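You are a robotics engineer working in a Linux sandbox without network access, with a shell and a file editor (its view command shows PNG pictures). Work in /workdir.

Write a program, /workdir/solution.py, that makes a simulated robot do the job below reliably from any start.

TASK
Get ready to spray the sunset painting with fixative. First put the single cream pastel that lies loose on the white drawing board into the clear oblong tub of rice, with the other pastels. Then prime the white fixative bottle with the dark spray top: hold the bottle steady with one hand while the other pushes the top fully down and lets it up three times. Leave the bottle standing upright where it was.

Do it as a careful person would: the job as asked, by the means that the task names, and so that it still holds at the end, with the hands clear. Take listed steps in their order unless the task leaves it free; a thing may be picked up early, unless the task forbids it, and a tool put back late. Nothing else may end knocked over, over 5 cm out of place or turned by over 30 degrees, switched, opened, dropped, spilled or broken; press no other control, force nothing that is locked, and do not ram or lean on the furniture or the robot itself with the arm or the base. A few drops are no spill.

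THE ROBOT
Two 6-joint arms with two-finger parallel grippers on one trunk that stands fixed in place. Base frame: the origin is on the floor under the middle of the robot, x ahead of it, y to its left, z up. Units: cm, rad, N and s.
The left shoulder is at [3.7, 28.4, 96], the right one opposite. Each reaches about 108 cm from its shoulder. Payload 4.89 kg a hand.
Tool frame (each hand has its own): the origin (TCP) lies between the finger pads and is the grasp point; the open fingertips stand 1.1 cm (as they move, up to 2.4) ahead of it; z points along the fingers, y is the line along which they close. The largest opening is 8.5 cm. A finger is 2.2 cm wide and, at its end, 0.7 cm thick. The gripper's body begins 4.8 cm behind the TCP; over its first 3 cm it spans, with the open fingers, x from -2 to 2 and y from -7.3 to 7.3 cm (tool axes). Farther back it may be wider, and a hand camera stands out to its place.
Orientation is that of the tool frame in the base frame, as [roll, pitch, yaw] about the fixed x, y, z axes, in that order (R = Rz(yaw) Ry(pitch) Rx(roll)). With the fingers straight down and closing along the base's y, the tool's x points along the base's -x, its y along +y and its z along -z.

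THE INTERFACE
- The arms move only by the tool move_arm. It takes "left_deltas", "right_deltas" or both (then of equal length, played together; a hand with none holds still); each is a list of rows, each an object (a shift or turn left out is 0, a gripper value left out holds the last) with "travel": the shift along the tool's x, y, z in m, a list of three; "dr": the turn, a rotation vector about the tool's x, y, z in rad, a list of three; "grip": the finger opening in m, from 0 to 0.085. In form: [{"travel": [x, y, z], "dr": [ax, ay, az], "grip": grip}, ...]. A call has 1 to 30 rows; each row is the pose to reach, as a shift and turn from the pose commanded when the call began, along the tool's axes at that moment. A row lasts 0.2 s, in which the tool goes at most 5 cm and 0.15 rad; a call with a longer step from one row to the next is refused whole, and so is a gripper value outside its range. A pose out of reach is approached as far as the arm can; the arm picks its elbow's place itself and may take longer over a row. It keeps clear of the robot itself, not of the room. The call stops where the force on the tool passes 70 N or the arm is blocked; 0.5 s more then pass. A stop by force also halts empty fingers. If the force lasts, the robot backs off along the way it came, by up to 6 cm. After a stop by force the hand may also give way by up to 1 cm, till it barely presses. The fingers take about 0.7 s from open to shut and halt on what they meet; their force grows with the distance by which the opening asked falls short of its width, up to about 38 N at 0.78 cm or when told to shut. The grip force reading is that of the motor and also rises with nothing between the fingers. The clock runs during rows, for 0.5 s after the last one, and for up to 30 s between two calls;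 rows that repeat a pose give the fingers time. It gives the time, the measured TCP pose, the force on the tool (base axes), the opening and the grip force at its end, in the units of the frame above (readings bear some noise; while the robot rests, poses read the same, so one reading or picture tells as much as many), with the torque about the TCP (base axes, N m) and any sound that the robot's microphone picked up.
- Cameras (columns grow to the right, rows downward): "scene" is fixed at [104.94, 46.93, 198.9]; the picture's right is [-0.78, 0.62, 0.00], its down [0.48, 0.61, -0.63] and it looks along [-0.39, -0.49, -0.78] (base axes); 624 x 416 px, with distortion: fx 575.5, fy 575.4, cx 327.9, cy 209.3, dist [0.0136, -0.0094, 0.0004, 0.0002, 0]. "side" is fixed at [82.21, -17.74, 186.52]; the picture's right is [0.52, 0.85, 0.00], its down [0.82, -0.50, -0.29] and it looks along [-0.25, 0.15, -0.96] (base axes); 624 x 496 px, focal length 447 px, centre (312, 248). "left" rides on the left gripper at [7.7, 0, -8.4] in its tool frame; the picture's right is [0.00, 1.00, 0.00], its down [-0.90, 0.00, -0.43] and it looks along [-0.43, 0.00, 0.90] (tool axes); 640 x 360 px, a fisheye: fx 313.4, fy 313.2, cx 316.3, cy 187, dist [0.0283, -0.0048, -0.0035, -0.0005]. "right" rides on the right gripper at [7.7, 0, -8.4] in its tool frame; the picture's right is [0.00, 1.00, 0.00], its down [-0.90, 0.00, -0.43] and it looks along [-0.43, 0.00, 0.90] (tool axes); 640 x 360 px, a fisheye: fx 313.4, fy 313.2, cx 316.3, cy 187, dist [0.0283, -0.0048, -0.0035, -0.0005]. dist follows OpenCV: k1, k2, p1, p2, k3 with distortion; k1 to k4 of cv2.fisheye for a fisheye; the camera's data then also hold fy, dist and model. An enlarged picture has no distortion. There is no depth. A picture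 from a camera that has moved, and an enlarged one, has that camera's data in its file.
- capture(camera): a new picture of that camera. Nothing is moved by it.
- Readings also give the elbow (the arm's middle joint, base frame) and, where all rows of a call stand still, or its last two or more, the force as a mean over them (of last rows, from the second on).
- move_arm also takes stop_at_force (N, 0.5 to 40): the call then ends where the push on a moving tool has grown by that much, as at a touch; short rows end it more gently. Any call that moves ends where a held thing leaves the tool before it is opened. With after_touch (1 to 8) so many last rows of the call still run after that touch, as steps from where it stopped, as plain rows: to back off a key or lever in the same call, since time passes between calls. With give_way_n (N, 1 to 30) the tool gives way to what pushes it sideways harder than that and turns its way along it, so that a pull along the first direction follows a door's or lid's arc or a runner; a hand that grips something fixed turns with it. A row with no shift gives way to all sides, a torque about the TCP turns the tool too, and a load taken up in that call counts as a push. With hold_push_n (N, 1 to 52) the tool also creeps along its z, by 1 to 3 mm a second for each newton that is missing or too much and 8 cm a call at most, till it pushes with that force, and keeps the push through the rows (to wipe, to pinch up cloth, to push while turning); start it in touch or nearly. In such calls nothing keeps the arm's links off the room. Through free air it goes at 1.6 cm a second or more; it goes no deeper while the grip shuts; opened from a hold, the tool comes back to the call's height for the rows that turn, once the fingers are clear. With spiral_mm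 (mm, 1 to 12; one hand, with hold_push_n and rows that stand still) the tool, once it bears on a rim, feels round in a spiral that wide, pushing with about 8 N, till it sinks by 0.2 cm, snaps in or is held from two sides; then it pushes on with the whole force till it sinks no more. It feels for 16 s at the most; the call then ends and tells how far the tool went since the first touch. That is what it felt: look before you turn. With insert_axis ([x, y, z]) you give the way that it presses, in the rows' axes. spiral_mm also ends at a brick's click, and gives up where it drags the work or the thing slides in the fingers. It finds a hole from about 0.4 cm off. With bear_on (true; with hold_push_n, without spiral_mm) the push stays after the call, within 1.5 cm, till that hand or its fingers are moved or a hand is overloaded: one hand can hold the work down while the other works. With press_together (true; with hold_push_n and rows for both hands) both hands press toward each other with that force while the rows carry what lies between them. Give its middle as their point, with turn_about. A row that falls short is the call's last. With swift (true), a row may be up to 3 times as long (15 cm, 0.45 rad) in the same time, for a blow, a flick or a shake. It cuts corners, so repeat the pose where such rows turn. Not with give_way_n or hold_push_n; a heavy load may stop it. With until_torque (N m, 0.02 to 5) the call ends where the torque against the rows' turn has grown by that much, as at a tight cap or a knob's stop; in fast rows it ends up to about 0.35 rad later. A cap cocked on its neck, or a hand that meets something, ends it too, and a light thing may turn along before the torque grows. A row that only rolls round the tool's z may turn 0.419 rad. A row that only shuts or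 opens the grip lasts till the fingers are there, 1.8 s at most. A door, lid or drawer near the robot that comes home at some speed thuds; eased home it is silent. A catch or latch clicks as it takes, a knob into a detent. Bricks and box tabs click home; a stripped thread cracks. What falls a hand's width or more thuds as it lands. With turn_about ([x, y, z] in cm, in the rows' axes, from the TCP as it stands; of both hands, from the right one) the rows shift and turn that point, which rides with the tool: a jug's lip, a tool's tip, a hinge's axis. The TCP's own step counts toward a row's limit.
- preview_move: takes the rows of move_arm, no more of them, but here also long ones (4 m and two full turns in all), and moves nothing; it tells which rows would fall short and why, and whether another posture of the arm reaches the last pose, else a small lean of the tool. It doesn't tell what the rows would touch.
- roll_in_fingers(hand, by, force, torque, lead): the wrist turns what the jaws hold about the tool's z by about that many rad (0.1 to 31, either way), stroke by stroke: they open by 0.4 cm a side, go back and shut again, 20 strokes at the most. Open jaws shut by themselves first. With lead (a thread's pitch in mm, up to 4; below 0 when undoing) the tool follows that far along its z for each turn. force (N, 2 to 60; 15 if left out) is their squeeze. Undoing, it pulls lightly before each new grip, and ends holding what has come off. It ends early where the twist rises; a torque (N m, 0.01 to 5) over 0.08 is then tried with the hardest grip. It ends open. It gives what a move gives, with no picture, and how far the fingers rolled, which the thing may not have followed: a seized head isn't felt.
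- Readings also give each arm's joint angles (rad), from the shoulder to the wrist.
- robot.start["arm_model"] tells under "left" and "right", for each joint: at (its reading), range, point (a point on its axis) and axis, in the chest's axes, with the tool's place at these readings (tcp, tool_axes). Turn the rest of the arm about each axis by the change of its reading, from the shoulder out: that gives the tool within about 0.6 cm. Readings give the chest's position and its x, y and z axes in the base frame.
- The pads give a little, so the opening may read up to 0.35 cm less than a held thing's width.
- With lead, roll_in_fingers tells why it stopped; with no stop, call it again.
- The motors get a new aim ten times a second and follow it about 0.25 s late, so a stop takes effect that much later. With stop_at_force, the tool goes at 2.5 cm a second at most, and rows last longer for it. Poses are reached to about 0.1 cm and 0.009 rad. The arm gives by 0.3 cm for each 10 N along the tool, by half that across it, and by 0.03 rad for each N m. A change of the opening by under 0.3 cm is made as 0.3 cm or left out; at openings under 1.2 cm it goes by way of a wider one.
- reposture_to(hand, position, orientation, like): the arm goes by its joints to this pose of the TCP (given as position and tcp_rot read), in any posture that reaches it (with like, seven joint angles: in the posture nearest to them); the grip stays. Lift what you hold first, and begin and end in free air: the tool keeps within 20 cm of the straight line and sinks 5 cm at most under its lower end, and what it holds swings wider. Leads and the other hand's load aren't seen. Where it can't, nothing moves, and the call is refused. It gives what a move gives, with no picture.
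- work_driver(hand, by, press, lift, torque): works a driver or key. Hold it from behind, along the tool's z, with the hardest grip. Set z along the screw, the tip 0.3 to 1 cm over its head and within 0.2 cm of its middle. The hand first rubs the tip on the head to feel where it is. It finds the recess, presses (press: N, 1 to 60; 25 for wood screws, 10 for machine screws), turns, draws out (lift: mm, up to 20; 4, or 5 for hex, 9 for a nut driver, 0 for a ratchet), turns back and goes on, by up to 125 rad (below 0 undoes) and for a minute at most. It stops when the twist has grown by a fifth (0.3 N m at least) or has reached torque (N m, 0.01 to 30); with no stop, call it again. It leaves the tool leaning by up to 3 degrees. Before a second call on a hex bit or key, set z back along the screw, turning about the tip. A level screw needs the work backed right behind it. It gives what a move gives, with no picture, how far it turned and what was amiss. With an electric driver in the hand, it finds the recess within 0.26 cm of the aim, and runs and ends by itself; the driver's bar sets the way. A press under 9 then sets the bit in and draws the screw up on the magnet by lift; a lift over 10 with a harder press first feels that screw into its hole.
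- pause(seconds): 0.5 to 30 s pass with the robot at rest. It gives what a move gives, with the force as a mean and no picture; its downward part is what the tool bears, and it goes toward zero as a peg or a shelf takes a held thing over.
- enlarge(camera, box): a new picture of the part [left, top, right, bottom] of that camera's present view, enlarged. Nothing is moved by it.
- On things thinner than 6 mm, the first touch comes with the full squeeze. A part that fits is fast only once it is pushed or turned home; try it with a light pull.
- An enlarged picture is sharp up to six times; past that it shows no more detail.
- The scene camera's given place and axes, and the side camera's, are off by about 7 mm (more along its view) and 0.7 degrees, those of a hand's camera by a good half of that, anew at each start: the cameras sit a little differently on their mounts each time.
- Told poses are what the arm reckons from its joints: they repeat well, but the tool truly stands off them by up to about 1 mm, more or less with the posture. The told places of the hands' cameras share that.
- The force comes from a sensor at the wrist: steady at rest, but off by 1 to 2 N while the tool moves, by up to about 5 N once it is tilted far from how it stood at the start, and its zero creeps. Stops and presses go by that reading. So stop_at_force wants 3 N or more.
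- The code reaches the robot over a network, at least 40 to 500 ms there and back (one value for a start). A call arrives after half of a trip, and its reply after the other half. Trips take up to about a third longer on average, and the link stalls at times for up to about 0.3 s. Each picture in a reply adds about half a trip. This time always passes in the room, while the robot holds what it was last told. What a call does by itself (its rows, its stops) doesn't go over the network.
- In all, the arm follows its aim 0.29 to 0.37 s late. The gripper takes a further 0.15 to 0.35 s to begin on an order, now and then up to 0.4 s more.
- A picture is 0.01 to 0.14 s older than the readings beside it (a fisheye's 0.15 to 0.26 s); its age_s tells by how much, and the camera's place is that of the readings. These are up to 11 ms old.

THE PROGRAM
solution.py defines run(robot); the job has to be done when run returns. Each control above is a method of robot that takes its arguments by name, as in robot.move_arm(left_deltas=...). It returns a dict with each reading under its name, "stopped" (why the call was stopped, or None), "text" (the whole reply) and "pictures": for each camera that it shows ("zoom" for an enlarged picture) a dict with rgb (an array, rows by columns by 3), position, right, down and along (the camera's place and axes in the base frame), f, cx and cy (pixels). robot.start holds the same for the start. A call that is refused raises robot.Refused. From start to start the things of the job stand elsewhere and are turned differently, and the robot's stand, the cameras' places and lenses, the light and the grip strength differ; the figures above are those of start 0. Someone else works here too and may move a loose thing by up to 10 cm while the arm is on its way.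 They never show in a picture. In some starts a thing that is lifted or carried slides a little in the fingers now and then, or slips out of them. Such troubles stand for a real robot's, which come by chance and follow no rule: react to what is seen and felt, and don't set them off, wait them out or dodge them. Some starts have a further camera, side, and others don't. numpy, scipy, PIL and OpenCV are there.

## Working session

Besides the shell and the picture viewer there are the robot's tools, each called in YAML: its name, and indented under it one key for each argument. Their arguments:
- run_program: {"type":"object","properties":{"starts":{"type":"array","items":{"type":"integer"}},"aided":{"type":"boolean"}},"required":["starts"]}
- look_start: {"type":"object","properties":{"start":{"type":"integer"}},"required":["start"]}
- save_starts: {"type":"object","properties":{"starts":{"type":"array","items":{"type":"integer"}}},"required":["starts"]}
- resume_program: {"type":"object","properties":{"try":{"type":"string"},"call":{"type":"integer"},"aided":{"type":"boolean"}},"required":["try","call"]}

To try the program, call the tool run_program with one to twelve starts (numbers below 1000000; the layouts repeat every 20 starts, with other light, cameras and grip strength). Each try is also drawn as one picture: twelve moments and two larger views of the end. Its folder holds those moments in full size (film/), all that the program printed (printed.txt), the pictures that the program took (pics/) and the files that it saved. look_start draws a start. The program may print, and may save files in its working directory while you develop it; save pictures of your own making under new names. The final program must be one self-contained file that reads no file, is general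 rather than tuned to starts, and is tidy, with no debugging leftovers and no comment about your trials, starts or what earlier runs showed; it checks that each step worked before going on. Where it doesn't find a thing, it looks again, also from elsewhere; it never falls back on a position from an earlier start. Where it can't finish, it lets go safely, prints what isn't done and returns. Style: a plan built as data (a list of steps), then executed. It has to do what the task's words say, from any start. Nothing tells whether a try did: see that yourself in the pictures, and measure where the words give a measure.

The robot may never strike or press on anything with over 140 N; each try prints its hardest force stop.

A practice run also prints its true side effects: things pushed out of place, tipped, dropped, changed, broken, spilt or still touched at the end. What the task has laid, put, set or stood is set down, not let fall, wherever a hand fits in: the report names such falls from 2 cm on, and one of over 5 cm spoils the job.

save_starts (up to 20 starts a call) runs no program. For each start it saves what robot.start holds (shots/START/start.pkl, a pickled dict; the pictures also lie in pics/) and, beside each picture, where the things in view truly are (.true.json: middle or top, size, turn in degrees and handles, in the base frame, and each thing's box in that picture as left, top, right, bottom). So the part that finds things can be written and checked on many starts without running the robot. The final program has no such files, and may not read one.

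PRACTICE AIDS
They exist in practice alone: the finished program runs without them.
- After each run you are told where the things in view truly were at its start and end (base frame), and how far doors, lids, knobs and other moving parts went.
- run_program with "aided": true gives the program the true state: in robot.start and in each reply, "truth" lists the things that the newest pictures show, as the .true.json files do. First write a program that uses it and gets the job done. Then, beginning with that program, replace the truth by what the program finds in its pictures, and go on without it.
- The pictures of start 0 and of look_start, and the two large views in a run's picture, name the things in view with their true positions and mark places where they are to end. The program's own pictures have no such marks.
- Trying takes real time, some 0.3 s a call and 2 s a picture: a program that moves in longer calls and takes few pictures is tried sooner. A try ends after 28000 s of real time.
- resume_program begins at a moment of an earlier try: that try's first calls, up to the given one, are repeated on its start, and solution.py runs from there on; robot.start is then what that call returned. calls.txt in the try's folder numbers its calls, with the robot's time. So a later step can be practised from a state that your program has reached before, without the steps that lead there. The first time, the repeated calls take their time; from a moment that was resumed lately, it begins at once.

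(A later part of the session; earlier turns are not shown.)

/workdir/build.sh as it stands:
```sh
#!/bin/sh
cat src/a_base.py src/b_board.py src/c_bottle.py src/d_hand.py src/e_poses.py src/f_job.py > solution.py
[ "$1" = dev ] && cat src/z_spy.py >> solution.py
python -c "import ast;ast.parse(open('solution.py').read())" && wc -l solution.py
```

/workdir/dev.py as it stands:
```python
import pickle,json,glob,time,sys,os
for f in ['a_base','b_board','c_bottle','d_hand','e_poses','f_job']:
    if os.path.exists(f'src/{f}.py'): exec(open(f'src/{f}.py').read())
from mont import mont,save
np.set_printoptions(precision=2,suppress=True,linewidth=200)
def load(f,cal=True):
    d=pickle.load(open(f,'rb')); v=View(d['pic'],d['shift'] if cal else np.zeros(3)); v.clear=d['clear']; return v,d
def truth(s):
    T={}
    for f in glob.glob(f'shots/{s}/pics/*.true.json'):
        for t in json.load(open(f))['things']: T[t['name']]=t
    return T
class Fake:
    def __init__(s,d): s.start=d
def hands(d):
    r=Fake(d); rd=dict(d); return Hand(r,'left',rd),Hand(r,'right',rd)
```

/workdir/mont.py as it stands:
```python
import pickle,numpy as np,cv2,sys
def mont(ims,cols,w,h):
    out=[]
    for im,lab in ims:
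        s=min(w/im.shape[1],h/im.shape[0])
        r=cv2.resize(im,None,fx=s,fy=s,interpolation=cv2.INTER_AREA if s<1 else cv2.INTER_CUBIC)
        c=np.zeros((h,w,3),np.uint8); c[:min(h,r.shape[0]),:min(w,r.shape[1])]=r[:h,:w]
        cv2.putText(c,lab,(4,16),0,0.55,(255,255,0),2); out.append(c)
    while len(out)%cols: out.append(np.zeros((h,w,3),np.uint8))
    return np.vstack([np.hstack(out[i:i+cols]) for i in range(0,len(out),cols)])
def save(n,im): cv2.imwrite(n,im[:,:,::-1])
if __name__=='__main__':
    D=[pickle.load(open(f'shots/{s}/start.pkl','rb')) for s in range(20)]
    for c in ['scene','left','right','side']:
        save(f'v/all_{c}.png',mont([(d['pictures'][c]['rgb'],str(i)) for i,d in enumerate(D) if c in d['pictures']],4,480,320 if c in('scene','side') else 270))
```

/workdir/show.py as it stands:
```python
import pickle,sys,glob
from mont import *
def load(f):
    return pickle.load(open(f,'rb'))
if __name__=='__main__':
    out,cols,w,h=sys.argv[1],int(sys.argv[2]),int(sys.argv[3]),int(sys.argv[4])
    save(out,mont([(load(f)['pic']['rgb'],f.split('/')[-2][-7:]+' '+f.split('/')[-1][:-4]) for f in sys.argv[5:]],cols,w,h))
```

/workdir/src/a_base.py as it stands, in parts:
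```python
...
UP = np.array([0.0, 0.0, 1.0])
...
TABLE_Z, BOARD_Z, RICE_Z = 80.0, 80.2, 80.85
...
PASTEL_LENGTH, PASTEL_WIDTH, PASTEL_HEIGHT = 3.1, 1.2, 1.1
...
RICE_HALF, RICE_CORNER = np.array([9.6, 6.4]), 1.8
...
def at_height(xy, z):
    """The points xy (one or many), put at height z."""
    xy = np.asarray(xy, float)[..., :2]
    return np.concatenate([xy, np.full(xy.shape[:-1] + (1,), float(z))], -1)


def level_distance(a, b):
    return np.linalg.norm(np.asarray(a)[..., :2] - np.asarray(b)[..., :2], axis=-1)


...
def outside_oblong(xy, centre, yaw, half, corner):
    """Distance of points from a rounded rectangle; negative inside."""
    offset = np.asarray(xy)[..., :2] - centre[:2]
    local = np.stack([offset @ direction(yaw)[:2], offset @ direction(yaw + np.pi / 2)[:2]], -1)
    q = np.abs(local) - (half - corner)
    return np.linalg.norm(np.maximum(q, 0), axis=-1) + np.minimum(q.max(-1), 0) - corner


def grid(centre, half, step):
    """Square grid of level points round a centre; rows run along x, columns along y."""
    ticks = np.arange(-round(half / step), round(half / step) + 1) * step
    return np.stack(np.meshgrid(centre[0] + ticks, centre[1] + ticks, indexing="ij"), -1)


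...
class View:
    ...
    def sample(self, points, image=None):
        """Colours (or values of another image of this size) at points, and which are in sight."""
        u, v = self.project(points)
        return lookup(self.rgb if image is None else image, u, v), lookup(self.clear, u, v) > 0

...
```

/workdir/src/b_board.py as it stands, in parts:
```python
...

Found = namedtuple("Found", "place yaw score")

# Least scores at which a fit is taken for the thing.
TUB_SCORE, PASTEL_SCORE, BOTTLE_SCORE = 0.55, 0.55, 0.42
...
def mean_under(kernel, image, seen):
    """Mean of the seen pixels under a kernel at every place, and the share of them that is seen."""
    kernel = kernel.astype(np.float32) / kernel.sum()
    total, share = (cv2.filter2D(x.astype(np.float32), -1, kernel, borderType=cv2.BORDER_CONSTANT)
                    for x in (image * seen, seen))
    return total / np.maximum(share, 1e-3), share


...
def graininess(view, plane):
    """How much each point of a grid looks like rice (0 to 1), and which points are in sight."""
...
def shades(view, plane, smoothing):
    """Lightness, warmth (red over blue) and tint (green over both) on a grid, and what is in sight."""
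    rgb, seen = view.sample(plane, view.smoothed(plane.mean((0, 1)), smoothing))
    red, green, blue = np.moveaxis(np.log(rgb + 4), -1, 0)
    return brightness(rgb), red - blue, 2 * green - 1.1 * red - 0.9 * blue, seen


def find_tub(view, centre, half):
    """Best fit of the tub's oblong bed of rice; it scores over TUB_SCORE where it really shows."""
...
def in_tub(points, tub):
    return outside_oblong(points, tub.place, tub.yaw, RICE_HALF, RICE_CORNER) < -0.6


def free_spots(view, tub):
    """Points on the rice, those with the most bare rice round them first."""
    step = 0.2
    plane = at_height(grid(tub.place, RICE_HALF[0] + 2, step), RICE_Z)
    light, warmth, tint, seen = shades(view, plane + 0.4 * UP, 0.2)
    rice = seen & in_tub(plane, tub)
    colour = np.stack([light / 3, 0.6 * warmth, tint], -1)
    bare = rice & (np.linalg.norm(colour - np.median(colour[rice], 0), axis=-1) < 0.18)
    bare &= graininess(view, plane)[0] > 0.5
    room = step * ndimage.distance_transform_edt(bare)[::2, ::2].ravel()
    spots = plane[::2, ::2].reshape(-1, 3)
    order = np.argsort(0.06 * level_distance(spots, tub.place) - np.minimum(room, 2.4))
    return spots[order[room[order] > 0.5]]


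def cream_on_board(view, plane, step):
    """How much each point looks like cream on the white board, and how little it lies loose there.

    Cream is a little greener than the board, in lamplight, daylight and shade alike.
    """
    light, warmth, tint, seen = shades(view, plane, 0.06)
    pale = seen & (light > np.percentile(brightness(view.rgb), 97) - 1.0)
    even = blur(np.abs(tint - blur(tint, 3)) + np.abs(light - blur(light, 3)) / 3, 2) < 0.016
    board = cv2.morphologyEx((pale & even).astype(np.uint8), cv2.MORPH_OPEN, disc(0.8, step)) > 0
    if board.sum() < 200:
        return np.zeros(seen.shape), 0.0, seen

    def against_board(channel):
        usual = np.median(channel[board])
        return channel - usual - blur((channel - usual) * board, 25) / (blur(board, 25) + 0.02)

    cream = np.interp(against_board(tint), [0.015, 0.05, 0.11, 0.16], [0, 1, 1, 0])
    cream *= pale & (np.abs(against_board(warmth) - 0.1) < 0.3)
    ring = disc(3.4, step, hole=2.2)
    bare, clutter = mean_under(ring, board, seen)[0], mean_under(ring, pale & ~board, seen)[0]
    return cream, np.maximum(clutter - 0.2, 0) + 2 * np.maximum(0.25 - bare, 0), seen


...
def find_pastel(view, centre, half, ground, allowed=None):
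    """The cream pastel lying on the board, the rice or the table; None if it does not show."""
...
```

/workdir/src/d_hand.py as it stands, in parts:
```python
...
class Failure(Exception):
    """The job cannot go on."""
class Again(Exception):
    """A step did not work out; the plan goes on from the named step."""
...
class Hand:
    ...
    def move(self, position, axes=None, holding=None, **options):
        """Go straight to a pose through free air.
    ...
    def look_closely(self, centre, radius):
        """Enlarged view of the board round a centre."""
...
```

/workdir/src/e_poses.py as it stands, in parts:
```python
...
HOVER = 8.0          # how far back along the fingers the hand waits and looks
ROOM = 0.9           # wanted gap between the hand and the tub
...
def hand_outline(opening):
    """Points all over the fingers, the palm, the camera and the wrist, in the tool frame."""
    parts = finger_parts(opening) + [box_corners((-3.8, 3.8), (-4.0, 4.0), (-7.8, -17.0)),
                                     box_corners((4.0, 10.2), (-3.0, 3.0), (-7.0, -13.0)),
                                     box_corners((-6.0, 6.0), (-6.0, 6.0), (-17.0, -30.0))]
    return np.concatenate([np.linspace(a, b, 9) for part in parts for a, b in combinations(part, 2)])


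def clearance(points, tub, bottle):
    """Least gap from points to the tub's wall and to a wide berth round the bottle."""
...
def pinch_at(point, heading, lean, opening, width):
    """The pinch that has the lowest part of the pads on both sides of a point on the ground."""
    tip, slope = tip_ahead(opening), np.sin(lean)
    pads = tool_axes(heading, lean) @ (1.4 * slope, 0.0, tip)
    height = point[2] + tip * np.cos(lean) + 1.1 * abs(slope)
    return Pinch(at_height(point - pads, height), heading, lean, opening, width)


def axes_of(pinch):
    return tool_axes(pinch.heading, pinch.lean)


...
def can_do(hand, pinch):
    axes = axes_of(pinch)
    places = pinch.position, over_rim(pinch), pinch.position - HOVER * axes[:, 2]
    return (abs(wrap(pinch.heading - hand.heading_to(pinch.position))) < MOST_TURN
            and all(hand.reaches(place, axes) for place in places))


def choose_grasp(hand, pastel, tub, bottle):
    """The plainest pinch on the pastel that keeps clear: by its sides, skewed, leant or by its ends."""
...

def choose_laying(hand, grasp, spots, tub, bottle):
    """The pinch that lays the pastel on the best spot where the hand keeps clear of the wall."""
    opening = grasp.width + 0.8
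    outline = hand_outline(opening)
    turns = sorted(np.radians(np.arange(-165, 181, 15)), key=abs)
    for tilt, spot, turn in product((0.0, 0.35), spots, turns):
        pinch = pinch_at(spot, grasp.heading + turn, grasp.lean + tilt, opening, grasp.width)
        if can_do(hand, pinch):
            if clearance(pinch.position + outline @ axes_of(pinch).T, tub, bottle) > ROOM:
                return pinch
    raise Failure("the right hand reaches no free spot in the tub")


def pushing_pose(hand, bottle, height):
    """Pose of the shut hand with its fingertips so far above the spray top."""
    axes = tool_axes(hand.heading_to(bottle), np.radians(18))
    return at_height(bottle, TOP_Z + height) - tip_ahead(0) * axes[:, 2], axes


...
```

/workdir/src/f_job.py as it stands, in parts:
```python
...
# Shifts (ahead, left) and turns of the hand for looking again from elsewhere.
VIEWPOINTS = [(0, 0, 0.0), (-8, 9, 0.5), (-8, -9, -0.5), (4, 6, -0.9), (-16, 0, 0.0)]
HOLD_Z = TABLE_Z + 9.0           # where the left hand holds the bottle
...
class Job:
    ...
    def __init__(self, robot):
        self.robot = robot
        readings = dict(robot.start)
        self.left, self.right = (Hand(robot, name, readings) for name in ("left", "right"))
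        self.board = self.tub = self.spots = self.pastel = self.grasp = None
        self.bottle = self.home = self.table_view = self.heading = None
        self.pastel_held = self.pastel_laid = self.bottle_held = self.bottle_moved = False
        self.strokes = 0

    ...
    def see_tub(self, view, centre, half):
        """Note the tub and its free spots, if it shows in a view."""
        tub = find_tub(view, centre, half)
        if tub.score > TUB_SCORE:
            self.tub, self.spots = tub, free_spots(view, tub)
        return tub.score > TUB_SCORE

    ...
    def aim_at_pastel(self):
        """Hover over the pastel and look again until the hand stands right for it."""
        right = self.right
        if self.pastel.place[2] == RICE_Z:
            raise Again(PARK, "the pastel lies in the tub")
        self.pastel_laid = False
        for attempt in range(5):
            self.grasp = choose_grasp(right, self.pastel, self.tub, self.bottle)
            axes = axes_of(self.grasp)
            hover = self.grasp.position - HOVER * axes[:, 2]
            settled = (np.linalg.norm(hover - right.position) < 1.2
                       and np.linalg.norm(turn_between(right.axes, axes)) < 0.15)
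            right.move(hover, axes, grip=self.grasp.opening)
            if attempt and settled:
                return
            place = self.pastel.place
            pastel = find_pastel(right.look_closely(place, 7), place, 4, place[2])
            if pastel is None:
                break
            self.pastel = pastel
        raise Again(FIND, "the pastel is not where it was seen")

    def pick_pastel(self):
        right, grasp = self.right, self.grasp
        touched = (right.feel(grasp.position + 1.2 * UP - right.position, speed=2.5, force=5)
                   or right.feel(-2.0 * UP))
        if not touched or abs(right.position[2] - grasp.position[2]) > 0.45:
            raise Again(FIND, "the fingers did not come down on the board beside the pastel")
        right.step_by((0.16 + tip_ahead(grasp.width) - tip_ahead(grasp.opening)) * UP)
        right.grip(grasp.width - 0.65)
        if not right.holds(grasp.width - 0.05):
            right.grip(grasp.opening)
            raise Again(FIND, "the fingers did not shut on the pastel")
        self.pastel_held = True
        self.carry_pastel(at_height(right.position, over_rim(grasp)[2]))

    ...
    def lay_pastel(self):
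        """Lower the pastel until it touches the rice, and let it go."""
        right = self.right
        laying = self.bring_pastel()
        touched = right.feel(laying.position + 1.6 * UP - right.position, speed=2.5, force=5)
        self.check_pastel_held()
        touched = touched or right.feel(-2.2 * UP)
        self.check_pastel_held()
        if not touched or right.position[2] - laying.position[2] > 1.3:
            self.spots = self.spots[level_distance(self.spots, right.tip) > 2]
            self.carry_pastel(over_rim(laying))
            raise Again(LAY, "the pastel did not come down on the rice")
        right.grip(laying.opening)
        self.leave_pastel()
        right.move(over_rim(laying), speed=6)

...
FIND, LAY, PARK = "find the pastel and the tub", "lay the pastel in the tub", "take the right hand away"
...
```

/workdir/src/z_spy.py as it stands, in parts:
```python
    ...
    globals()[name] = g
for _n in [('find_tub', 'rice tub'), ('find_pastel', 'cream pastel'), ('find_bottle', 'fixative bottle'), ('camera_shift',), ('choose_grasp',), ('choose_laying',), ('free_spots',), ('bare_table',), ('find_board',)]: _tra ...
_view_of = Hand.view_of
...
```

View /workdir/v/a.png

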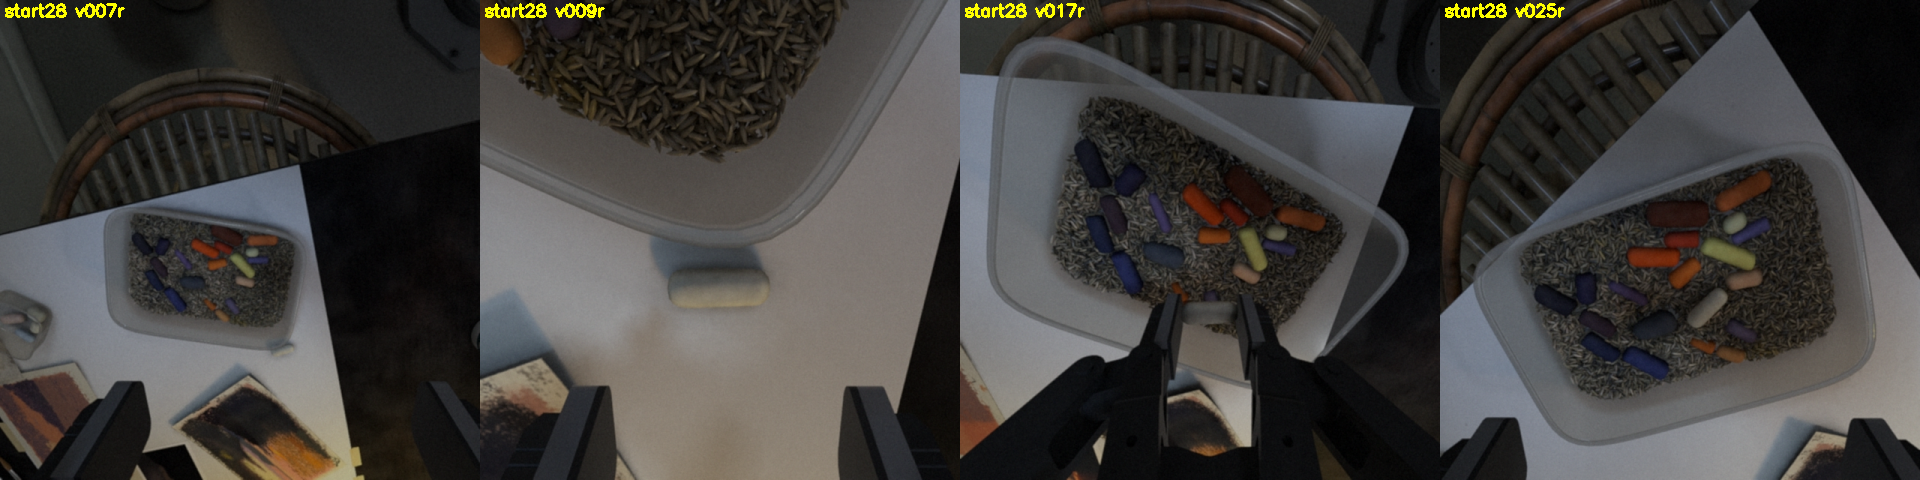

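```bash
cd /workdir && python - <<'E'
s=open('src/b_board.py').read()
a=s.index('def free_spots'); b=s.index('def cream_on_board')
s=s[:a]+'''def map_rice(view, tub):
    """Map of the tub that tells how near each point is to anything but bare rice."""
    step = 0.2
    plane = at_height(grid(tub.place, RICE_HALF[0] + 2, step), RICE_Z)
    light, warmth, tint, seen = shades(view, plane + 0.4 * UP, 0.2)
    rice = seen & (outside_oblong(plane, tub.place, tub.yaw, RICE_HALF, RICE_CORNER) < -0.3)
    colour = np.stack([light / 3, 0.6 * warmth, tint], -1)
    bare = rice & (np.linalg.norm(colour - np.median(colour[rice], 0), axis=-1) < 0.18)
    bare &= graininess(view, plane)[0] > 0.5
    return RiceMap(plane, step, np.maximum(1 - step * ndimage.distance_transform_edt(bare) / 0.7, 0))


'''+s[b:]
s=s.replace('''Found = namedtuple("Found", "place yaw score")
''','''Found = namedtuple("Found", "place yaw score")
RiceMap = namedtuple("RiceMap", "plane step crowding")
''')
open('src/b_board.py','w').write(s)

s=open('src/e_poses.py').read()
a=s.index('def choose_laying'); b=s.index('def pushing_pose')
s=s[:a]+'''def choose_laying(hand, grasp, rice, tub, bottle):
    """The pinch that lays the pastel on the barest rice at which the hand keeps clear of the wall."""
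    opening = grasp.width + 0.8
    outline, offsets = hand_outline(opening), grid((0, 0), 3.2, rice.step)
    chosen = in_tub(rice.plane, tub) & np.all(np.indices(rice.crowding.shape) % 2 == 0, 0)
    spots, options = rice.plane[chosen], []
    for turn in np.radians(np.arange(-165, 181, 15)):
        half = np.array([PASTEL_LENGTH, opening + 1.4]) / 2
        footprint = outside_oblong(offsets, np.zeros(2), grasp.heading + turn, half, 0.5) < 0
        crowding = mean_under(footprint, rice.crowding, np.ones(chosen.shape))[0][chosen]
        costs = 4 * crowding + 0.01 * level_distance(spots, tub.place) + 0.12 * abs(turn)
        options += [(cost + 3 * tilt, spot, turn, tilt)
                    for tilt in (0.0, 0.35) for cost, spot in zip(costs, spots) if cost < 3]
    for _, spot, turn, tilt in sorted(options, key=lambda option: option[0]):
        pinch = pinch_at(spot, grasp.heading + turn, grasp.lean + tilt, opening, grasp.width)
        if can_do(hand, pinch):
            if clearance(pinch.position + outline @ axes_of(pinch).T, tub, bottle) > ROOM:
                return pinch
    raise Failure("the right hand reaches no free spot in the tub")


'''+s[b:]
s=s.replace('''    return np.concatenate([np.linspace(a, b, 9) for part in parts for a, b in combinations(part, 2)])''','''    points = np.concatenate([np.linspace(a, b, 9) for part in parts for a, b in combinations(part, 2)])
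    return np.unique(points.round(2), axis=0)''')
open('src/e_poses.py','w').write(s)

s=open('src/f_job.py').read()
s=s.replace("self.tub, self.spots = tub, free_spots(view, tub)","self.tub, self.rice = tub, map_rice(view, tub)").replace("self.spots = self.spots[level_distance(self.spots, right.tip) > 2]","self.rice.crowding[level_distance(self.rice.plane, right.tip) < 1.5] = 1").replace("self.spots","self.rice")
s=s.replace("Note the tub and its free spots,","Note the tub and its bare rice,")
a=s.index("        for attempt in range(5):\n            self.grasp = choose_grasp"); b=s.index("    def pick_pastel")
s=s[:a]+'''        for attempt in range(3):
            self.hover()
            place = self.pastel.place
            pastel = find_pastel(right.look_closely(place, 7), place, 4, place[2])
            if pastel is None:
                break
            self.pastel = pastel
            if level_distance(pastel.place, place) < 1.0:
                return
        raise Again(FIND, "the pastel is not where it was seen")

    def hover(self):
        self.grasp = choose_grasp(self.right, self.pastel, self.tub, self.bottle)
        axes = axes_of(self.grasp)
        self.right.move(self.grasp.position - HOVER * axes[:, 2], axes, grip=self.grasp.opening)

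'''+s[b:]
s=s.replace('''    def pick_pastel(self):
        right, grasp''','''    def pick_pastel(self):
        """Come down round the pastel until the fingertips touch, shut them and lift it."""
        self.hover()
        right, grasp''')
s=s.replace('"""Hover over the pastel and look again until the hand stands right for it."""','"""Hover over the pastel and look again until two looks agree."""')
s=s.replace("VIEWPOINTS = [(0, 0, 0.0), (-8, 9, 0.5), (-8, -9, -0.5), (4, 6, -0.9), (-16, 0, 0.0)]","VIEWPOINTS = [(0, 0, 0.0), (2, 4, -1.2), (-14, 4, 0.0), (0, -4, 1.0), (4, 10, -0.4)]")
open('src/f_job.py','w').write(s)
s=open('src/z_spy.py').read()
s=s.replace("('free_spots',), ","")
open('src/z_spy.py','w').write(s)
E
cat > t5.py <<'E'
from dev import *
ims=[]
for r in sorted(glob.glob('runs/004_*'))+['runs/005_start28']:
    v,d=load(f'{r}/survey_tub.pkl' if '004' in r else f'{r}/v005r.pkl'); T=d['truth']; st=pickle.load(open(f'{r}/start.pkl','rb')); L,R=hands(st)
    C=np.array(T['rice tub']['centre']); tub=find_tub(v,C,3); rice=map_rice(v,tub); P=np.array(T['cream pastel']['centre']); B=np.array(T['fixative bottle']['centre'])
    pas=Found(at_height(P,BOARD_Z),np.radians(T['cream pastel']['yaw']),1); g0=choose_grasp(R,pas,tub,B)
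    g=at_height(grid(C,12,.07),RICE_Z); im=np.clip(v.sample(g)[0]*1.4,0,255).astype('u1').copy(); lab=r[-2:]
    for grasp,col in((g0,(0,255,0)),(pinch_at(P,g0.heading,0,4.5,3.1),(255,0,255))):
        t=time.time(); p=choose_laying(R,grasp,rice,tub,B); c=p.position+axes_of(p)[:,2]*2.3
        im[np.abs(outside_oblong(g,c,p.heading,np.array([1.55,p.opening/2+.7]),.5))<.06]=col; lab+=f' {np.degrees(p.heading-grasp.heading):.0f} {np.degrees(p.lean):.0f} {time.time()-t:.1f}s'
    ims.append((im,lab))
save('v/a.png',mont(ims,6,320,320))
E
python t5.py
```

```text
(no output)
```

View /workdir/v/a.png

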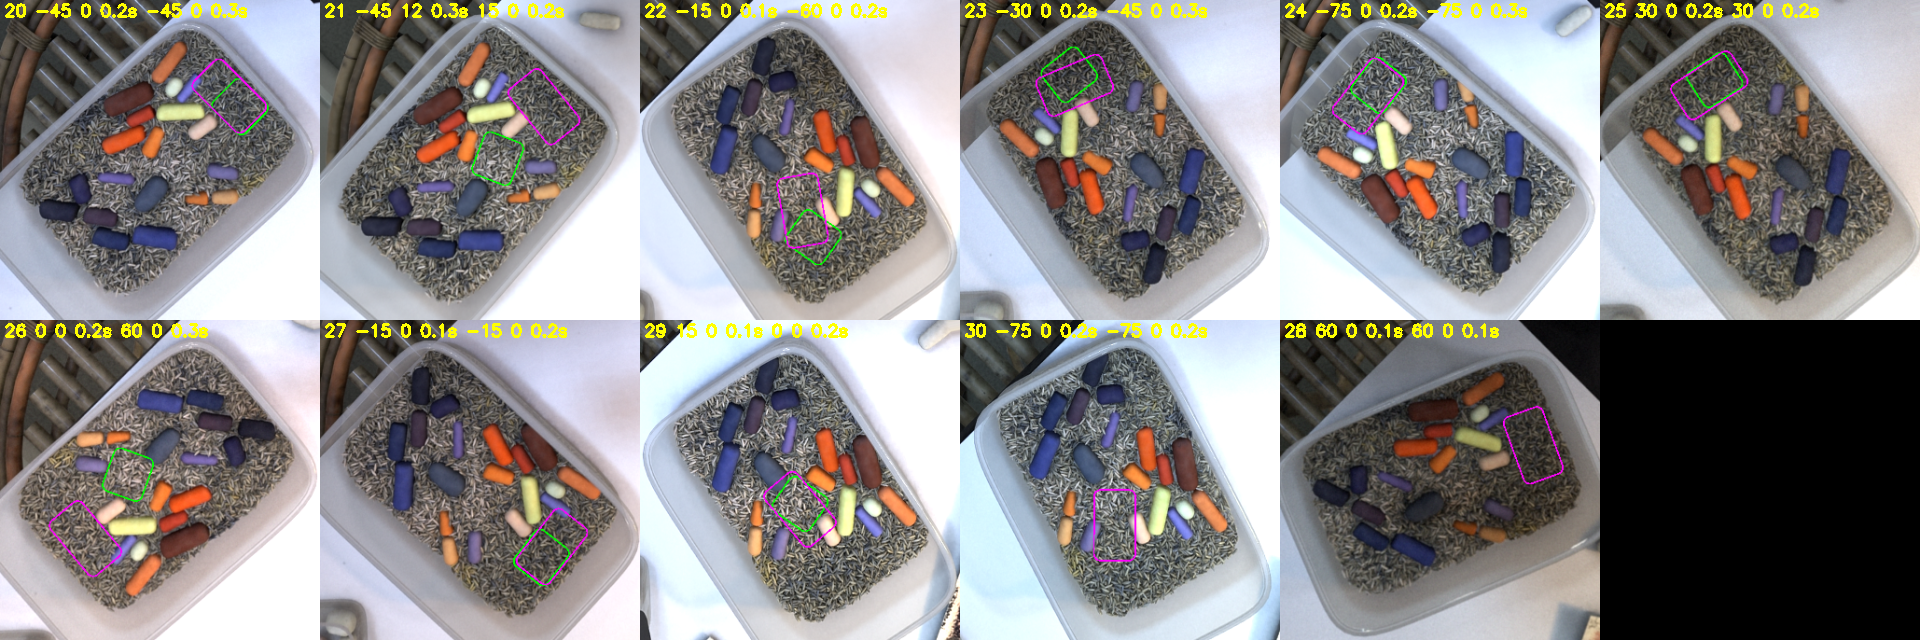

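```bash
cd /workdir && ./build.sh dev
```

```text
1179 solution.py
```

run_program:
  starts: [31,32,33,34,35,36,37,38,39,42,45,50]
  aided: true

```text
start 31: the program ran to its end; ended at 172 s after 86 calls; force stops 0; side effects: pastel cream broken; pastel cream was dropped, not set down; cream pastel was let fall 6081 cm into its place; picture: runs/006_start31/film.png
truly, at the start (base frame, cm): cream pastel middle [74.2, -10.4, 80.7], turned -99.0 degrees; rice tub middle [80.9, -21.8, 82.8], turned -136.0 degrees; fixative bottle middle [68.4, 14.9, 89.0], turned -62.0 degrees; fixative pump middle [68.4, 14.9, 99.6], slid to -0.0 (shut 0.0, open 0.6)
truly, at the end (base frame, cm): cream pastel middle [-752.7, -1849.2, -5993.1], turned -99.0 degrees; rice tub middle [80.9, -21.8, 82.8], turned -136.0 degrees; fixative bottle middle [68.4, 15.0, 89.0], turned -59.0 degrees; fixative pump middle [68.4, 15.0, 99.6], slid to -0.0 (shut 0.0, open 0.6)
truly, parts that move: fixative pump slides from 0 (shut) to 6 (open) mm: -0 at the start, -0 to 6 on the way, -0 at the end
Because the pastel slipped out of the fingers, next: find the pastel and the tub.
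The pastel left the fingers in the tub and shows nowhere else; going on.
Because the pastel lies in the tub, next: take the right hand away.
Done: the pastel lies in the tub, and the primed bottle stands where it was.

start 32: the program ran to its end; ended at 125 s after 79 calls; force stops 0; side effects: none; picture: runs/006_start32/film.png
truly, at the start (base frame, cm): cream pastel middle [72.4, -7.3, 80.7], turned -96.0 degrees; rice tub middle [85.8, -21.5, 82.8], turned -147.0 degrees; fixative bottle middle [72.2, 14.7, 89.0], turned -96.0 degrees; fixative pump middle [72.2, 14.7, 99.6], slid to -0.0 (shut 0.0, open 0.6)
truly, at the end (base frame, cm): cream pastel middle [92.2, -21.1, 81.5], turned -52.0 degrees; rice tub middle [85.8, -21.5, 82.8], turned -147.0 degrees; fixative bottle middle [72.2, 14.7, 89.0], turned -95.0 degrees; fixative pump middle [72.2, 14.7, 99.6], slid to -0.0 (shut 0.0, open 0.6)
truly, parts that move: fixative pump slides from 0 (shut) to 6 (open) mm: -0 at the start, -0 to 6 on the way, -0 at the end
Done: the pastel lies in the tub, and the primed bottle stands where it was.

start 33: the program ran to its end; ended at 57 s after 30 calls; force stops 0; side effects: none; picture: runs/006_start33/film.png
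truly, at the start (base frame, cm): cream pastel middle [80.5, -7.2, 80.7], turned -58.0 degrees; rice tub middle [88.5, -20.4, 82.8], turned -47.0 degrees; fixative bottle middle [83.7, 27.9, 89.0], turned -169.0 degrees; fixative pump middle [83.7, 27.9, 99.6], slid to -0.0 (shut 0.0, open 0.6)
truly, at the end (base frame, cm): cream pastel middle [83.7, -15.1, 81.5], turned -44.0 degrees; rice tub middle [88.5, -20.4, 82.8], turned -47.0 degrees; fixative bottle middle [83.7, 27.9, 89.0], turned -169.0 degrees; fixative pump middle [83.7, 27.9, 99.6], slid to -0.0 (shut 0.0, open 0.6)
truly, parts that move: fixative pump slides from 0 (shut) to 6 (open) mm: -0 at the start, -0 to -0 on the way, -0 at the end
Stopped, because the tub is not where it was seen. Not done: lay the pastel in the tub; see that the pastel lies in the tub; take the right hand away; find the bottle; hold the bottle where both hands reach it; aim at the spray top; push the top the first time; push the top the second time; push the top the third time; take the right hand off the top; stand the bottle where it was; see that the bottle stands upright; take the left hand away.

start 34: the program ran to its end; ended at 146 s after 89 calls; force stops 0; side effects: none; picture: runs/006_start34/film.png
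truly, at the start (base frame, cm): cream pastel middle [77.8, -3.5, 80.7], turned 14.0 degrees; rice tub middle [85.7, -14.4, 82.8], turned -147.0 degrees; fixative bottle middle [94.3, 34.4, 89.0], turned -92.0 degrees; fixative pump middle [94.3, 34.4, 99.6], slid to -0.0 (shut 0.0, open 0.6)
truly, at the end (base frame, cm): cream pastel middle [87.8, -14.3, 81.5], turned 42.0 degrees; rice tub middle [85.7, -14.4, 82.8], turned -147.0 degrees; fixative bottle middle [94.5, 34.5, 89.0], turned -93.0 degrees; fixative pump middle [94.5, 34.5, 99.6], slid to -0.0 (shut 0.0, open 0.6)
truly, parts that move: fixative pump slides from 0 (shut) to 6 (open) mm: -0 at the start, -0 to 6 on the way, -0 at the end
Done: the pastel lies in the tub, and the primed bottle stands where it was.

start 35: the program ran to its end; ended at 56 s after 30 calls; force stops 0; side effects: pastel cream on the floor; picture: runs/006_start35/film.png
truly, at the start (base frame, cm): cream pastel middle [75.4, -11.8, 80.7], turned -118.0 degrees; rice tub middle [83.4, -22.8, 82.8], turned 40.0 degrees; fixative bottle middle [86.4, 29.4, 89.0], turned 0.0 degrees; fixative pump middle [86.4, 29.4, 99.6], slid to -0.0 (shut 0.0, open 0.6)
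truly, at the end (base frame, cm): cream pastel middle [60.2, -23.5, 0.5], turned 76.0 degrees; rice tub middle [83.4, -22.8, 82.8], turned 40.0 degrees; fixative bottle middle [86.4, 29.4, 89.0], turned 0.0 degrees; fixative pump middle [86.4, 29.4, 99.6], slid to -0.0 (shut 0.0, open 0.6)
truly, parts that move: fixative pump slides from 0 (shut) to 6 (open) mm: -0 at the start, -0 to -0 on the way, -0 at the end
Stopped, because the tub is not where it was seen. Not done: lay the pastel in the tub; see that the pastel lies in the tub; take the right hand away; find the bottle; hold the bottle where both hands reach it; aim at the spray top; push the top the first time; push the top the second time; push the top the third time; take the right hand off the top; stand the bottle where it was; see that the bottle stands upright; take the left hand away.

start 36: the program ran to its end; ended at 138 s after 86 calls; force stops 0; side effects: painting got a coat, a mark or a print that wasn't asked; picture: runs/006_start36/film.png
truly, at the start (base frame, cm): cream pastel middle [70.4, -15.5, 80.7], turned -120.0 degrees; rice tub middle [84.3, -24.5, 82.8], turned -139.0 degrees; fixative bottle middle [92.1, 36.8, 89.0], turned 125.0 degrees; fixative pump middle [92.1, 36.8, 99.6], slid to -0.0 (shut 0.0, open 0.6)
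truly, at the end (base frame, cm): cream pastel middle [90.6, -20.3, 81.5], turned -130.0 degrees; rice tub middle [84.3, -24.5, 82.8], turned -139.0 degrees; fixative bottle middle [91.7, 36.8, 89.0], turned 131.0 degrees; fixative pump middle [91.7, 36.8, 99.6], slid to -0.0 (shut 0.0, open 0.6)
truly, parts that move: fixative pump slides from 0 (shut) to 6 (open) mm: -0 at the start, -0 to 6 on the way, -0 at the end
Done: the pastel lies in the tub, and the primed bottle stands where it was.

start 37: the program ran to its end; ended at 126 s after 79 calls; force stops 0; side effects: none; picture: runs/006_start37/film.png
truly, at the start (base frame, cm): cream pastel middle [75.0, -10.8, 80.7], turned -115.0 degrees; rice tub middle [85.8, -21.5, 82.8], turned -147.0 degrees; fixative bottle middle [67.1, 19.6, 89.0], turned 74.0 degrees; fixative pump middle [67.1, 19.6, 99.6], slid to -0.0 (shut 0.0, open 0.6)
truly, at the end (base frame, cm): cream pastel middle [91.5, -17.7, 81.4], turned -139.0 degrees; rice tub middle [85.8, -21.5, 82.8], turned -147.0 degrees; fixative bottle middle [67.1, 19.6, 89.0], turned 73.0 degrees; fixative pump middle [67.1, 19.6, 99.6], slid to -0.0 (shut 0.0, open 0.6)
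truly, parts that move: fixative pump slides from 0 (shut) to 6 (open) mm: -0 at the start, -0 to 6 on the way, -0 at the end
Done: the pastel lies in the tub, and the primed bottle stands where it was.

start 38: the program ran to its end; ended at 181 s after 91 calls; force stops 0; side effects: none; picture: runs/006_start38/film.png
truly, at the start (base frame, cm): cream pastel middle [71.1, -11.0, 80.7], turned 31.0 degrees; rice tub middle [89.3, -10.9, 82.8], turned -147.0 degrees; fixative bottle middle [77.1, 39.0, 89.0], turned 50.0 degrees; fixative pump middle [77.1, 39.0, 99.6], slid to -0.0 (shut 0.0, open 0.6)
truly, at the end (base frame, cm): cream pastel middle [84.2, -9.7, 81.7], turned -64.0 degrees; rice tub middle [89.3, -10.9, 82.8], turned -147.0 degrees; fixative bottle middle [77.2, 39.1, 89.0], turned 57.0 degrees; fixative pump middle [77.2, 39.1, 99.6], slid to -0.0 (shut 0.0, open 0.6)
truly, parts that move: fixative pump slides from 0 (shut) to 6 (open) mm: -0 at the start, -0 to 6 on the way, -0 at the end
Done: the pastel lies in the tub, and the primed bottle stands where it was.

start 39: the program ran to its end; ended at 171 s after 89 calls; force stops 0; side effects: none; picture: runs/006_start39/film.png
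truly, at the start (base frame, cm): cream pastel middle [65.2, -10.0, 80.7], turned -91.0 degrees; rice tub middle [82.2, -18.0, 82.8], turned -147.0 degrees; fixative bottle middle [74.9, 36.1, 89.0], turned 79.0 degrees; fixative pump middle [74.9, 36.1, 99.6], slid to -0.0 (shut 0.0, open 0.6)
truly, at the end (base frame, cm): cream pastel middle [88.8, -14.6, 81.5], turned -154.0 degrees; rice tub middle [82.2, -18.0, 82.8], turned -147.0 degrees; fixative bottle middle [75.1, 36.1, 89.0], turned 79.0 degrees; fixative pump middle [75.1, 36.1, 99.6], slid to -0.0 (shut 0.0, open 0.6)
truly, parts that move: fixative pump slides from 0 (shut) to 6 (open) mm: -0 at the start, -0 to 6 on the way, -0 at the end
Done: the pastel lies in the tub, and the primed bottle stands where it was.

start 42: the program ran to its end; ended at 140 s after 89 calls; force stops 0; side effects: none; picture: runs/006_start42/film.png
truly, at the start (base frame, cm): cream pastel middle [78.8, -0.2, 80.7], turned 160.0 degrees; rice tub middle [85.3, -18.5, 82.8], turned -146.0 degrees; fixative bottle middle [91.1, 27.2, 89.0], turned 64.0 degrees; fixative pump middle [91.1, 27.2, 99.6], slid to -0.0 (shut 0.0, open 0.6)
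truly, at the end (base frame, cm): cream pastel middle [87.5, -18.6, 81.5], turned 140.0 degrees; rice tub middle [85.3, -18.5, 82.8], turned -146.0 degrees; fixative bottle middle [91.2, 27.1, 89.0], turned 60.0 degrees; fixative pump middle [91.2, 27.1, 99.6], slid to -0.0 (shut 0.0, open 0.6)
truly, parts that move: fixative pump slides from 0 (shut) to 6 (open) mm: -0 at the start, -0 to 6 on the way, -0 at the end
Done: the pastel lies in the tub, and the primed bottle stands where it was.

start 45: the program ran to its end; ended at 54 s after 30 calls; force stops 0; side effects: pastel cream on the floor; picture: runs/006_start45/film.png
truly, at the start (base frame, cm): cream pastel middle [66.8, -11.8, 80.7], turned 3.0 degrees; rice tub middle [80.7, -17.5, 82.8], turned 39.0 degrees; fixative bottle middle [80.0, 28.5, 89.0], turned 76.0 degrees; fixative pump middle [80.0, 28.5, 99.6], slid to -0.0 (shut 0.0, open 0.6)
truly, at the end (base frame, cm): cream pastel middle [32.1, -37.9, 0.6], turned 49.0 degrees; rice tub middle [80.7, -17.5, 82.8], turned 39.0 degrees; fixative bottle middle [80.0, 28.5, 89.0], turned 76.0 degrees; fixative pump middle [80.0, 28.5, 99.6], slid to -0.0 (shut 0.0, open 0.6)
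truly, parts that move: fixative pump slides from 0 (shut) to 6 (open) mm: -0 at the start, -0 to -0 on the way, -0 at the end
Stopped, because the tub is not where it was seen. Not done: lay the pastel in the tub; see that the pastel lies in the tub; take the right hand away; find the bottle; hold the bottle where both hands reach it; aim at the spray top; push the top the first time; push the top the second time; push the top the third time; take the right hand off the top; stand the bottle where it was; see that the bottle stands upright; take the left hand away.

start 50: the program ran to its end; ended at 171 s after 86 calls; force stops 0; side effects: none; picture: runs/006_start50/film.png
truly, at the start (base frame, cm): cream pastel middle [73.0, -8.6, 80.7], turned -105.0 degrees; rice tub middle [86.6, -14.4, 82.8], turned -153.0 degrees; fixative bottle middle [85.1, 34.4, 89.0], turned 53.0 degrees; fixative pump middle [85.1, 34.4, 99.6], slid to -0.0 (shut 0.0, open 0.6)
truly, at the end (base frame, cm): cream pastel middle [90.4, -14.6, 81.5], turned -178.0 degrees; rice tub middle [86.6, -14.4, 82.8], turned -153.0 degrees; fixative bottle middle [84.4, 34.3, 89.0], turned 54.0 degrees; fixative pump middle [84.4, 34.3, 99.6], slid to -0.0 (shut 0.0, open 0.6)
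truly, parts that move: fixative pump slides from 0 (shut) to 6 (open) mm: -0 at the start, -0 to 6 on the way, -0 at the end
Done: the pastel lies in the tub, and the primed bottle stands where it was.
```

```bash
cd /workdir; sed -n '/aim at the pastel/,/find the pastel/p' runs/006_start31/log.txt | cut -c1-330 | head -32; for s in 33 35 45; do echo "== $s"; sed -n '/## lay/,$p' runs/006_start$s/log.txt | grep -v "enlarge\|choose_l" | cut -c1-120 | head -$([ $s = 35 ] && echo 28 || echo 8); done; python show.py v/a.png 3 480 480 $(for s in 33 35 45; do ls runs/006_start$s/v0*r.pkl | sed -n '6p'; done) $(for s in 33 35 45; do ls runs/006_start$s/v0*r.pkl | sed -n '8p'; done)
```

```text
## aim at the pastel
    choose_grasp [74.36 -9.94 82.7 ] h 80 lean -24 open 2.6 w 1.2 [0.2s]
      6 14.6 r [74.87, -6.76, 89.93] [1.4, -0.9, 0.7] 2.58 0.1 
      7 enlarge {'camera': 'right', 'box': [208, 69, 418, 280]}
    find_pastel [ 74.29 -10.43  80.2 ] 80 (0.81) err [ 0.09 -0.03] -1 [0.2s]
## pick up the pastel
    choose_grasp [ 74.36 -10.04  82.7 ] h 80 lean -24 open 2.6 w 1.2 [0.1s]
      8 16.3 r [74.96, -6.92, 90.07] [2.0, -0.4, 0.6] 2.58 0.0 
      9 19.9 r [74.42, -10.0, 83.87] [1.5, 0.3, 0.5] 2.58 0.0 
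      10 22.1 r [74.45, -10.02, 82.8] [1.5, 0.3, 2.3] 2.58 0.1 stopped in row 7 (right hand): the force on the tool changed by as much as was asked; the commanded pose now lies on the row's line, as far along as t
      11 23.1 r [74.43, -9.98, 83.0] [1.7, 0.3, 0.6] 2.58 0.0 
      12 25.1 r [74.45, -9.97, 83.1] [1.5, -0.6, 3.2] 1.18 26.0 
      13 26.7 r [74.39, -9.98, 88.91] [2.2, -0.8, 0.3] 1.18 26.1 
## lay the pastel in the tub
    choose_laying [ 83.06 -21.32  83.39] h 80 lean -24 open 2.0 w 1.2 [0.2s]
      14 29.5 r [83.09, -21.39, 89.07] [1.8, -0.3, 0.7] 1.18 26.2 
      15 enlarge {'camera': 'right', 'box': [130, 3, 547, 360]}
    find_tub [ 80.79 -22.13  80.85] 40 (0.66) err [-0.11 -0.33] -4 [0.4s]
      16 31.3 r [83.04, -21.28, 88.91] [1.5, -0.5, 0.6] 1.18 26.0 
      17 33.7 r [83.1, -21.34, 85.03] [1.7, -0.2, 0.8] 1.18 26.1 
      18 36.3 r [83.1, -21.36, 83.54] [1.5, -0.5, 0.7] 0.57 0.1 stopped in row 9 (right hand): the force on the tool changed by as much as was asked; the commanded pose now lies on the row's line, as far along as t heard:crash
!! Again the pastel slipped out of the fingers
## find the pastel and the tub
## aim at the pastel
!! Again the pastel lies in the tub
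## take the right hand away
      31 82.3 r [77.55, -9.06, 113.81] [0.3, 0.1, 0.6] 8.47 0.1 
      32 86.2 r [36.74, -12.24, 127.69] [0.5, 0.5, 0.6] 0.0 28.4 
## find the bottle
      33 88.4 l [51.3, 18.54, 116.01] [-0.9, 0.4, 0.7] 8.51 0.3 
      34 capture {'camera': 'left'}
    camera_shift None [0.1s]
== 33
## lay the pastel in the tub
      14 28.2 r [83.55, -15.01, 88.62] [-0.4, 0.1, 0.4] 1.15 18.3 
    find_tub [ 87.39 -21.22  80.85] -62 (0.45) err [-1.11 -0.82] -15 [0.3s]
    find_tub [ 87.39 -21.22  80.85] -62 (0.45) err [-1.11 -0.82] -15 [0.2s]
      16 29.9 r [83.55, -14.98, 88.71] [-0.1, 0.1, 0.3] 1.15 18.6 
    find_tub [ 87.39 -21.22  80.85] -62 (0.45) err [-1.11 -0.82] -15 [0.4s]
    find_tub [ 87.39 -21.02  80.85] -62 (0.46) err [-1.11 -0.62] -15 [0.2s]
      18 32.9 r [78.63, -10.05, 95.83] [0.1, -0.2, -0.2] 1.15 18.7 
== 35
## lay the pastel in the tub
      14 27.5 r [77.21, -26.02, 88.74] [0.0, 0.2, -0.4] 1.16 23.5 
    find_tub [ 82.43 -26.64  80.85] -46 (0.52) err [-0.97 -3.84] -86 [0.4s]
    find_tub [ 82.43 -26.64  80.85] -46 (0.54) err [-0.97 -3.84] -86 [0.2s]
      16 29.3 r [77.22, -26.01, 88.83] [0.3, 0.1, -0.4] 1.16 23.6 
    find_tub [ 82.43 -26.44  80.85] -46 (0.52) err [-0.97 -3.64] -86 [0.3s]
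    find_tub [ 82.43 -26.44  80.85] -46 (0.54) err [-0.97 -3.64] -86 [0.2s]
      18 32.1 r [71.58, -30.22, 95.67] [0.3, 0.1, -0.3] 1.16 23.7 
    find_tub [ 62.83 -27.44  80.85] -44 (0.50) err [-20.57  -4.64] -84 [0.3s]
    find_tub [ 67.83 -31.84  80.85] -50 (0.59) err [-15.57  -9.04] -90 [0.2s]
      20 34.7 r [69.04, -31.88, 88.69] [-0.1, 0.0, 0.2] 1.16 23.3 
    find_tub [ 65.43 -27.24  80.85] -74 (0.51) err [-17.97  -4.44] 66 [0.3s]
    find_tub [ 66.23 -29.44  80.85] -74 (0.52) err [-17.17  -6.64] 66 [0.2s]
      22 38.8 r [63.29, -44.57, 102.78] [0.7, 0.0, -0.7] 1.16 23.4 
    find_tub [ 60.83 -29.44  80.85] -74 (0.50) err [-22.57  -6.64] 66 [0.4s]
    find_tub [ 60.83 -29.44  80.85] -74 (0.50) err [-22.57  -6.64] 66 [0.3s]
      24 43.0 r [69.06, -31.87, 88.75] [-0.1, -0.4, 0.0] 1.16 23.2 
    find_tub [ 65.43 -27.24  80.85] -74 (0.51) err [-17.97  -4.44] 66 [0.4s]
    find_tub [ 66.23 -29.44  80.85] -74 (0.51) err [-17.17  -6.64] 66 [0.2s]
!! Failure the tub is not where it was seen
      26 47.1 r [69.09, -31.84, 82.32] [0.3, -0.3, 0.0] 1.16 23.0 
      27 48.8 r [69.08, -31.84, 82.32] [0.2, -0.1, -0.1] 2.64 0.0  heard:thud, thud
      28 51.1 r [68.98, -31.85, 104.32] [0.5, 0.0, -0.9] 2.64 0.1  heard:thud
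      29 54.8 r [35.7, -15.07, 127.67] [0.4, 0.2, -0.3] 0.0 29.6 
      30 55.7 l [42.5, 21.09, 126.38] [0.3, 0.2, -0.3] 8.52 0.1 
== 45
## lay the pastel in the tub
      14 26.0 r [74.64, -20.84, 88.67] [0.0, 0.0, 0.3] 1.16 17.7 
    find_tub [ 74.81 -22.64  80.85] 48 (0.47) err [-5.89 -5.14] 9 [0.4s]
    find_tub [ 74.81 -22.64  80.85] 48 (0.49) err [-5.89 -5.14] 9 [0.2s]
      16 27.8 r [74.62, -20.83, 88.81] [0.5, -0.1, 0.4] 1.16 17.9 
    find_tub [ 74.81 -22.64  80.85] 48 (0.45) err [-5.89 -5.14] 9 [0.3s]
    find_tub [ 74.81 -22.64  80.85] 48 (0.47) err [-5.89 -5.14] 9 [0.2s]
      18 30.8 r [68.77, -24.71, 95.7] [0.2, 0.2, -0.3] 1.16 17.9 
```

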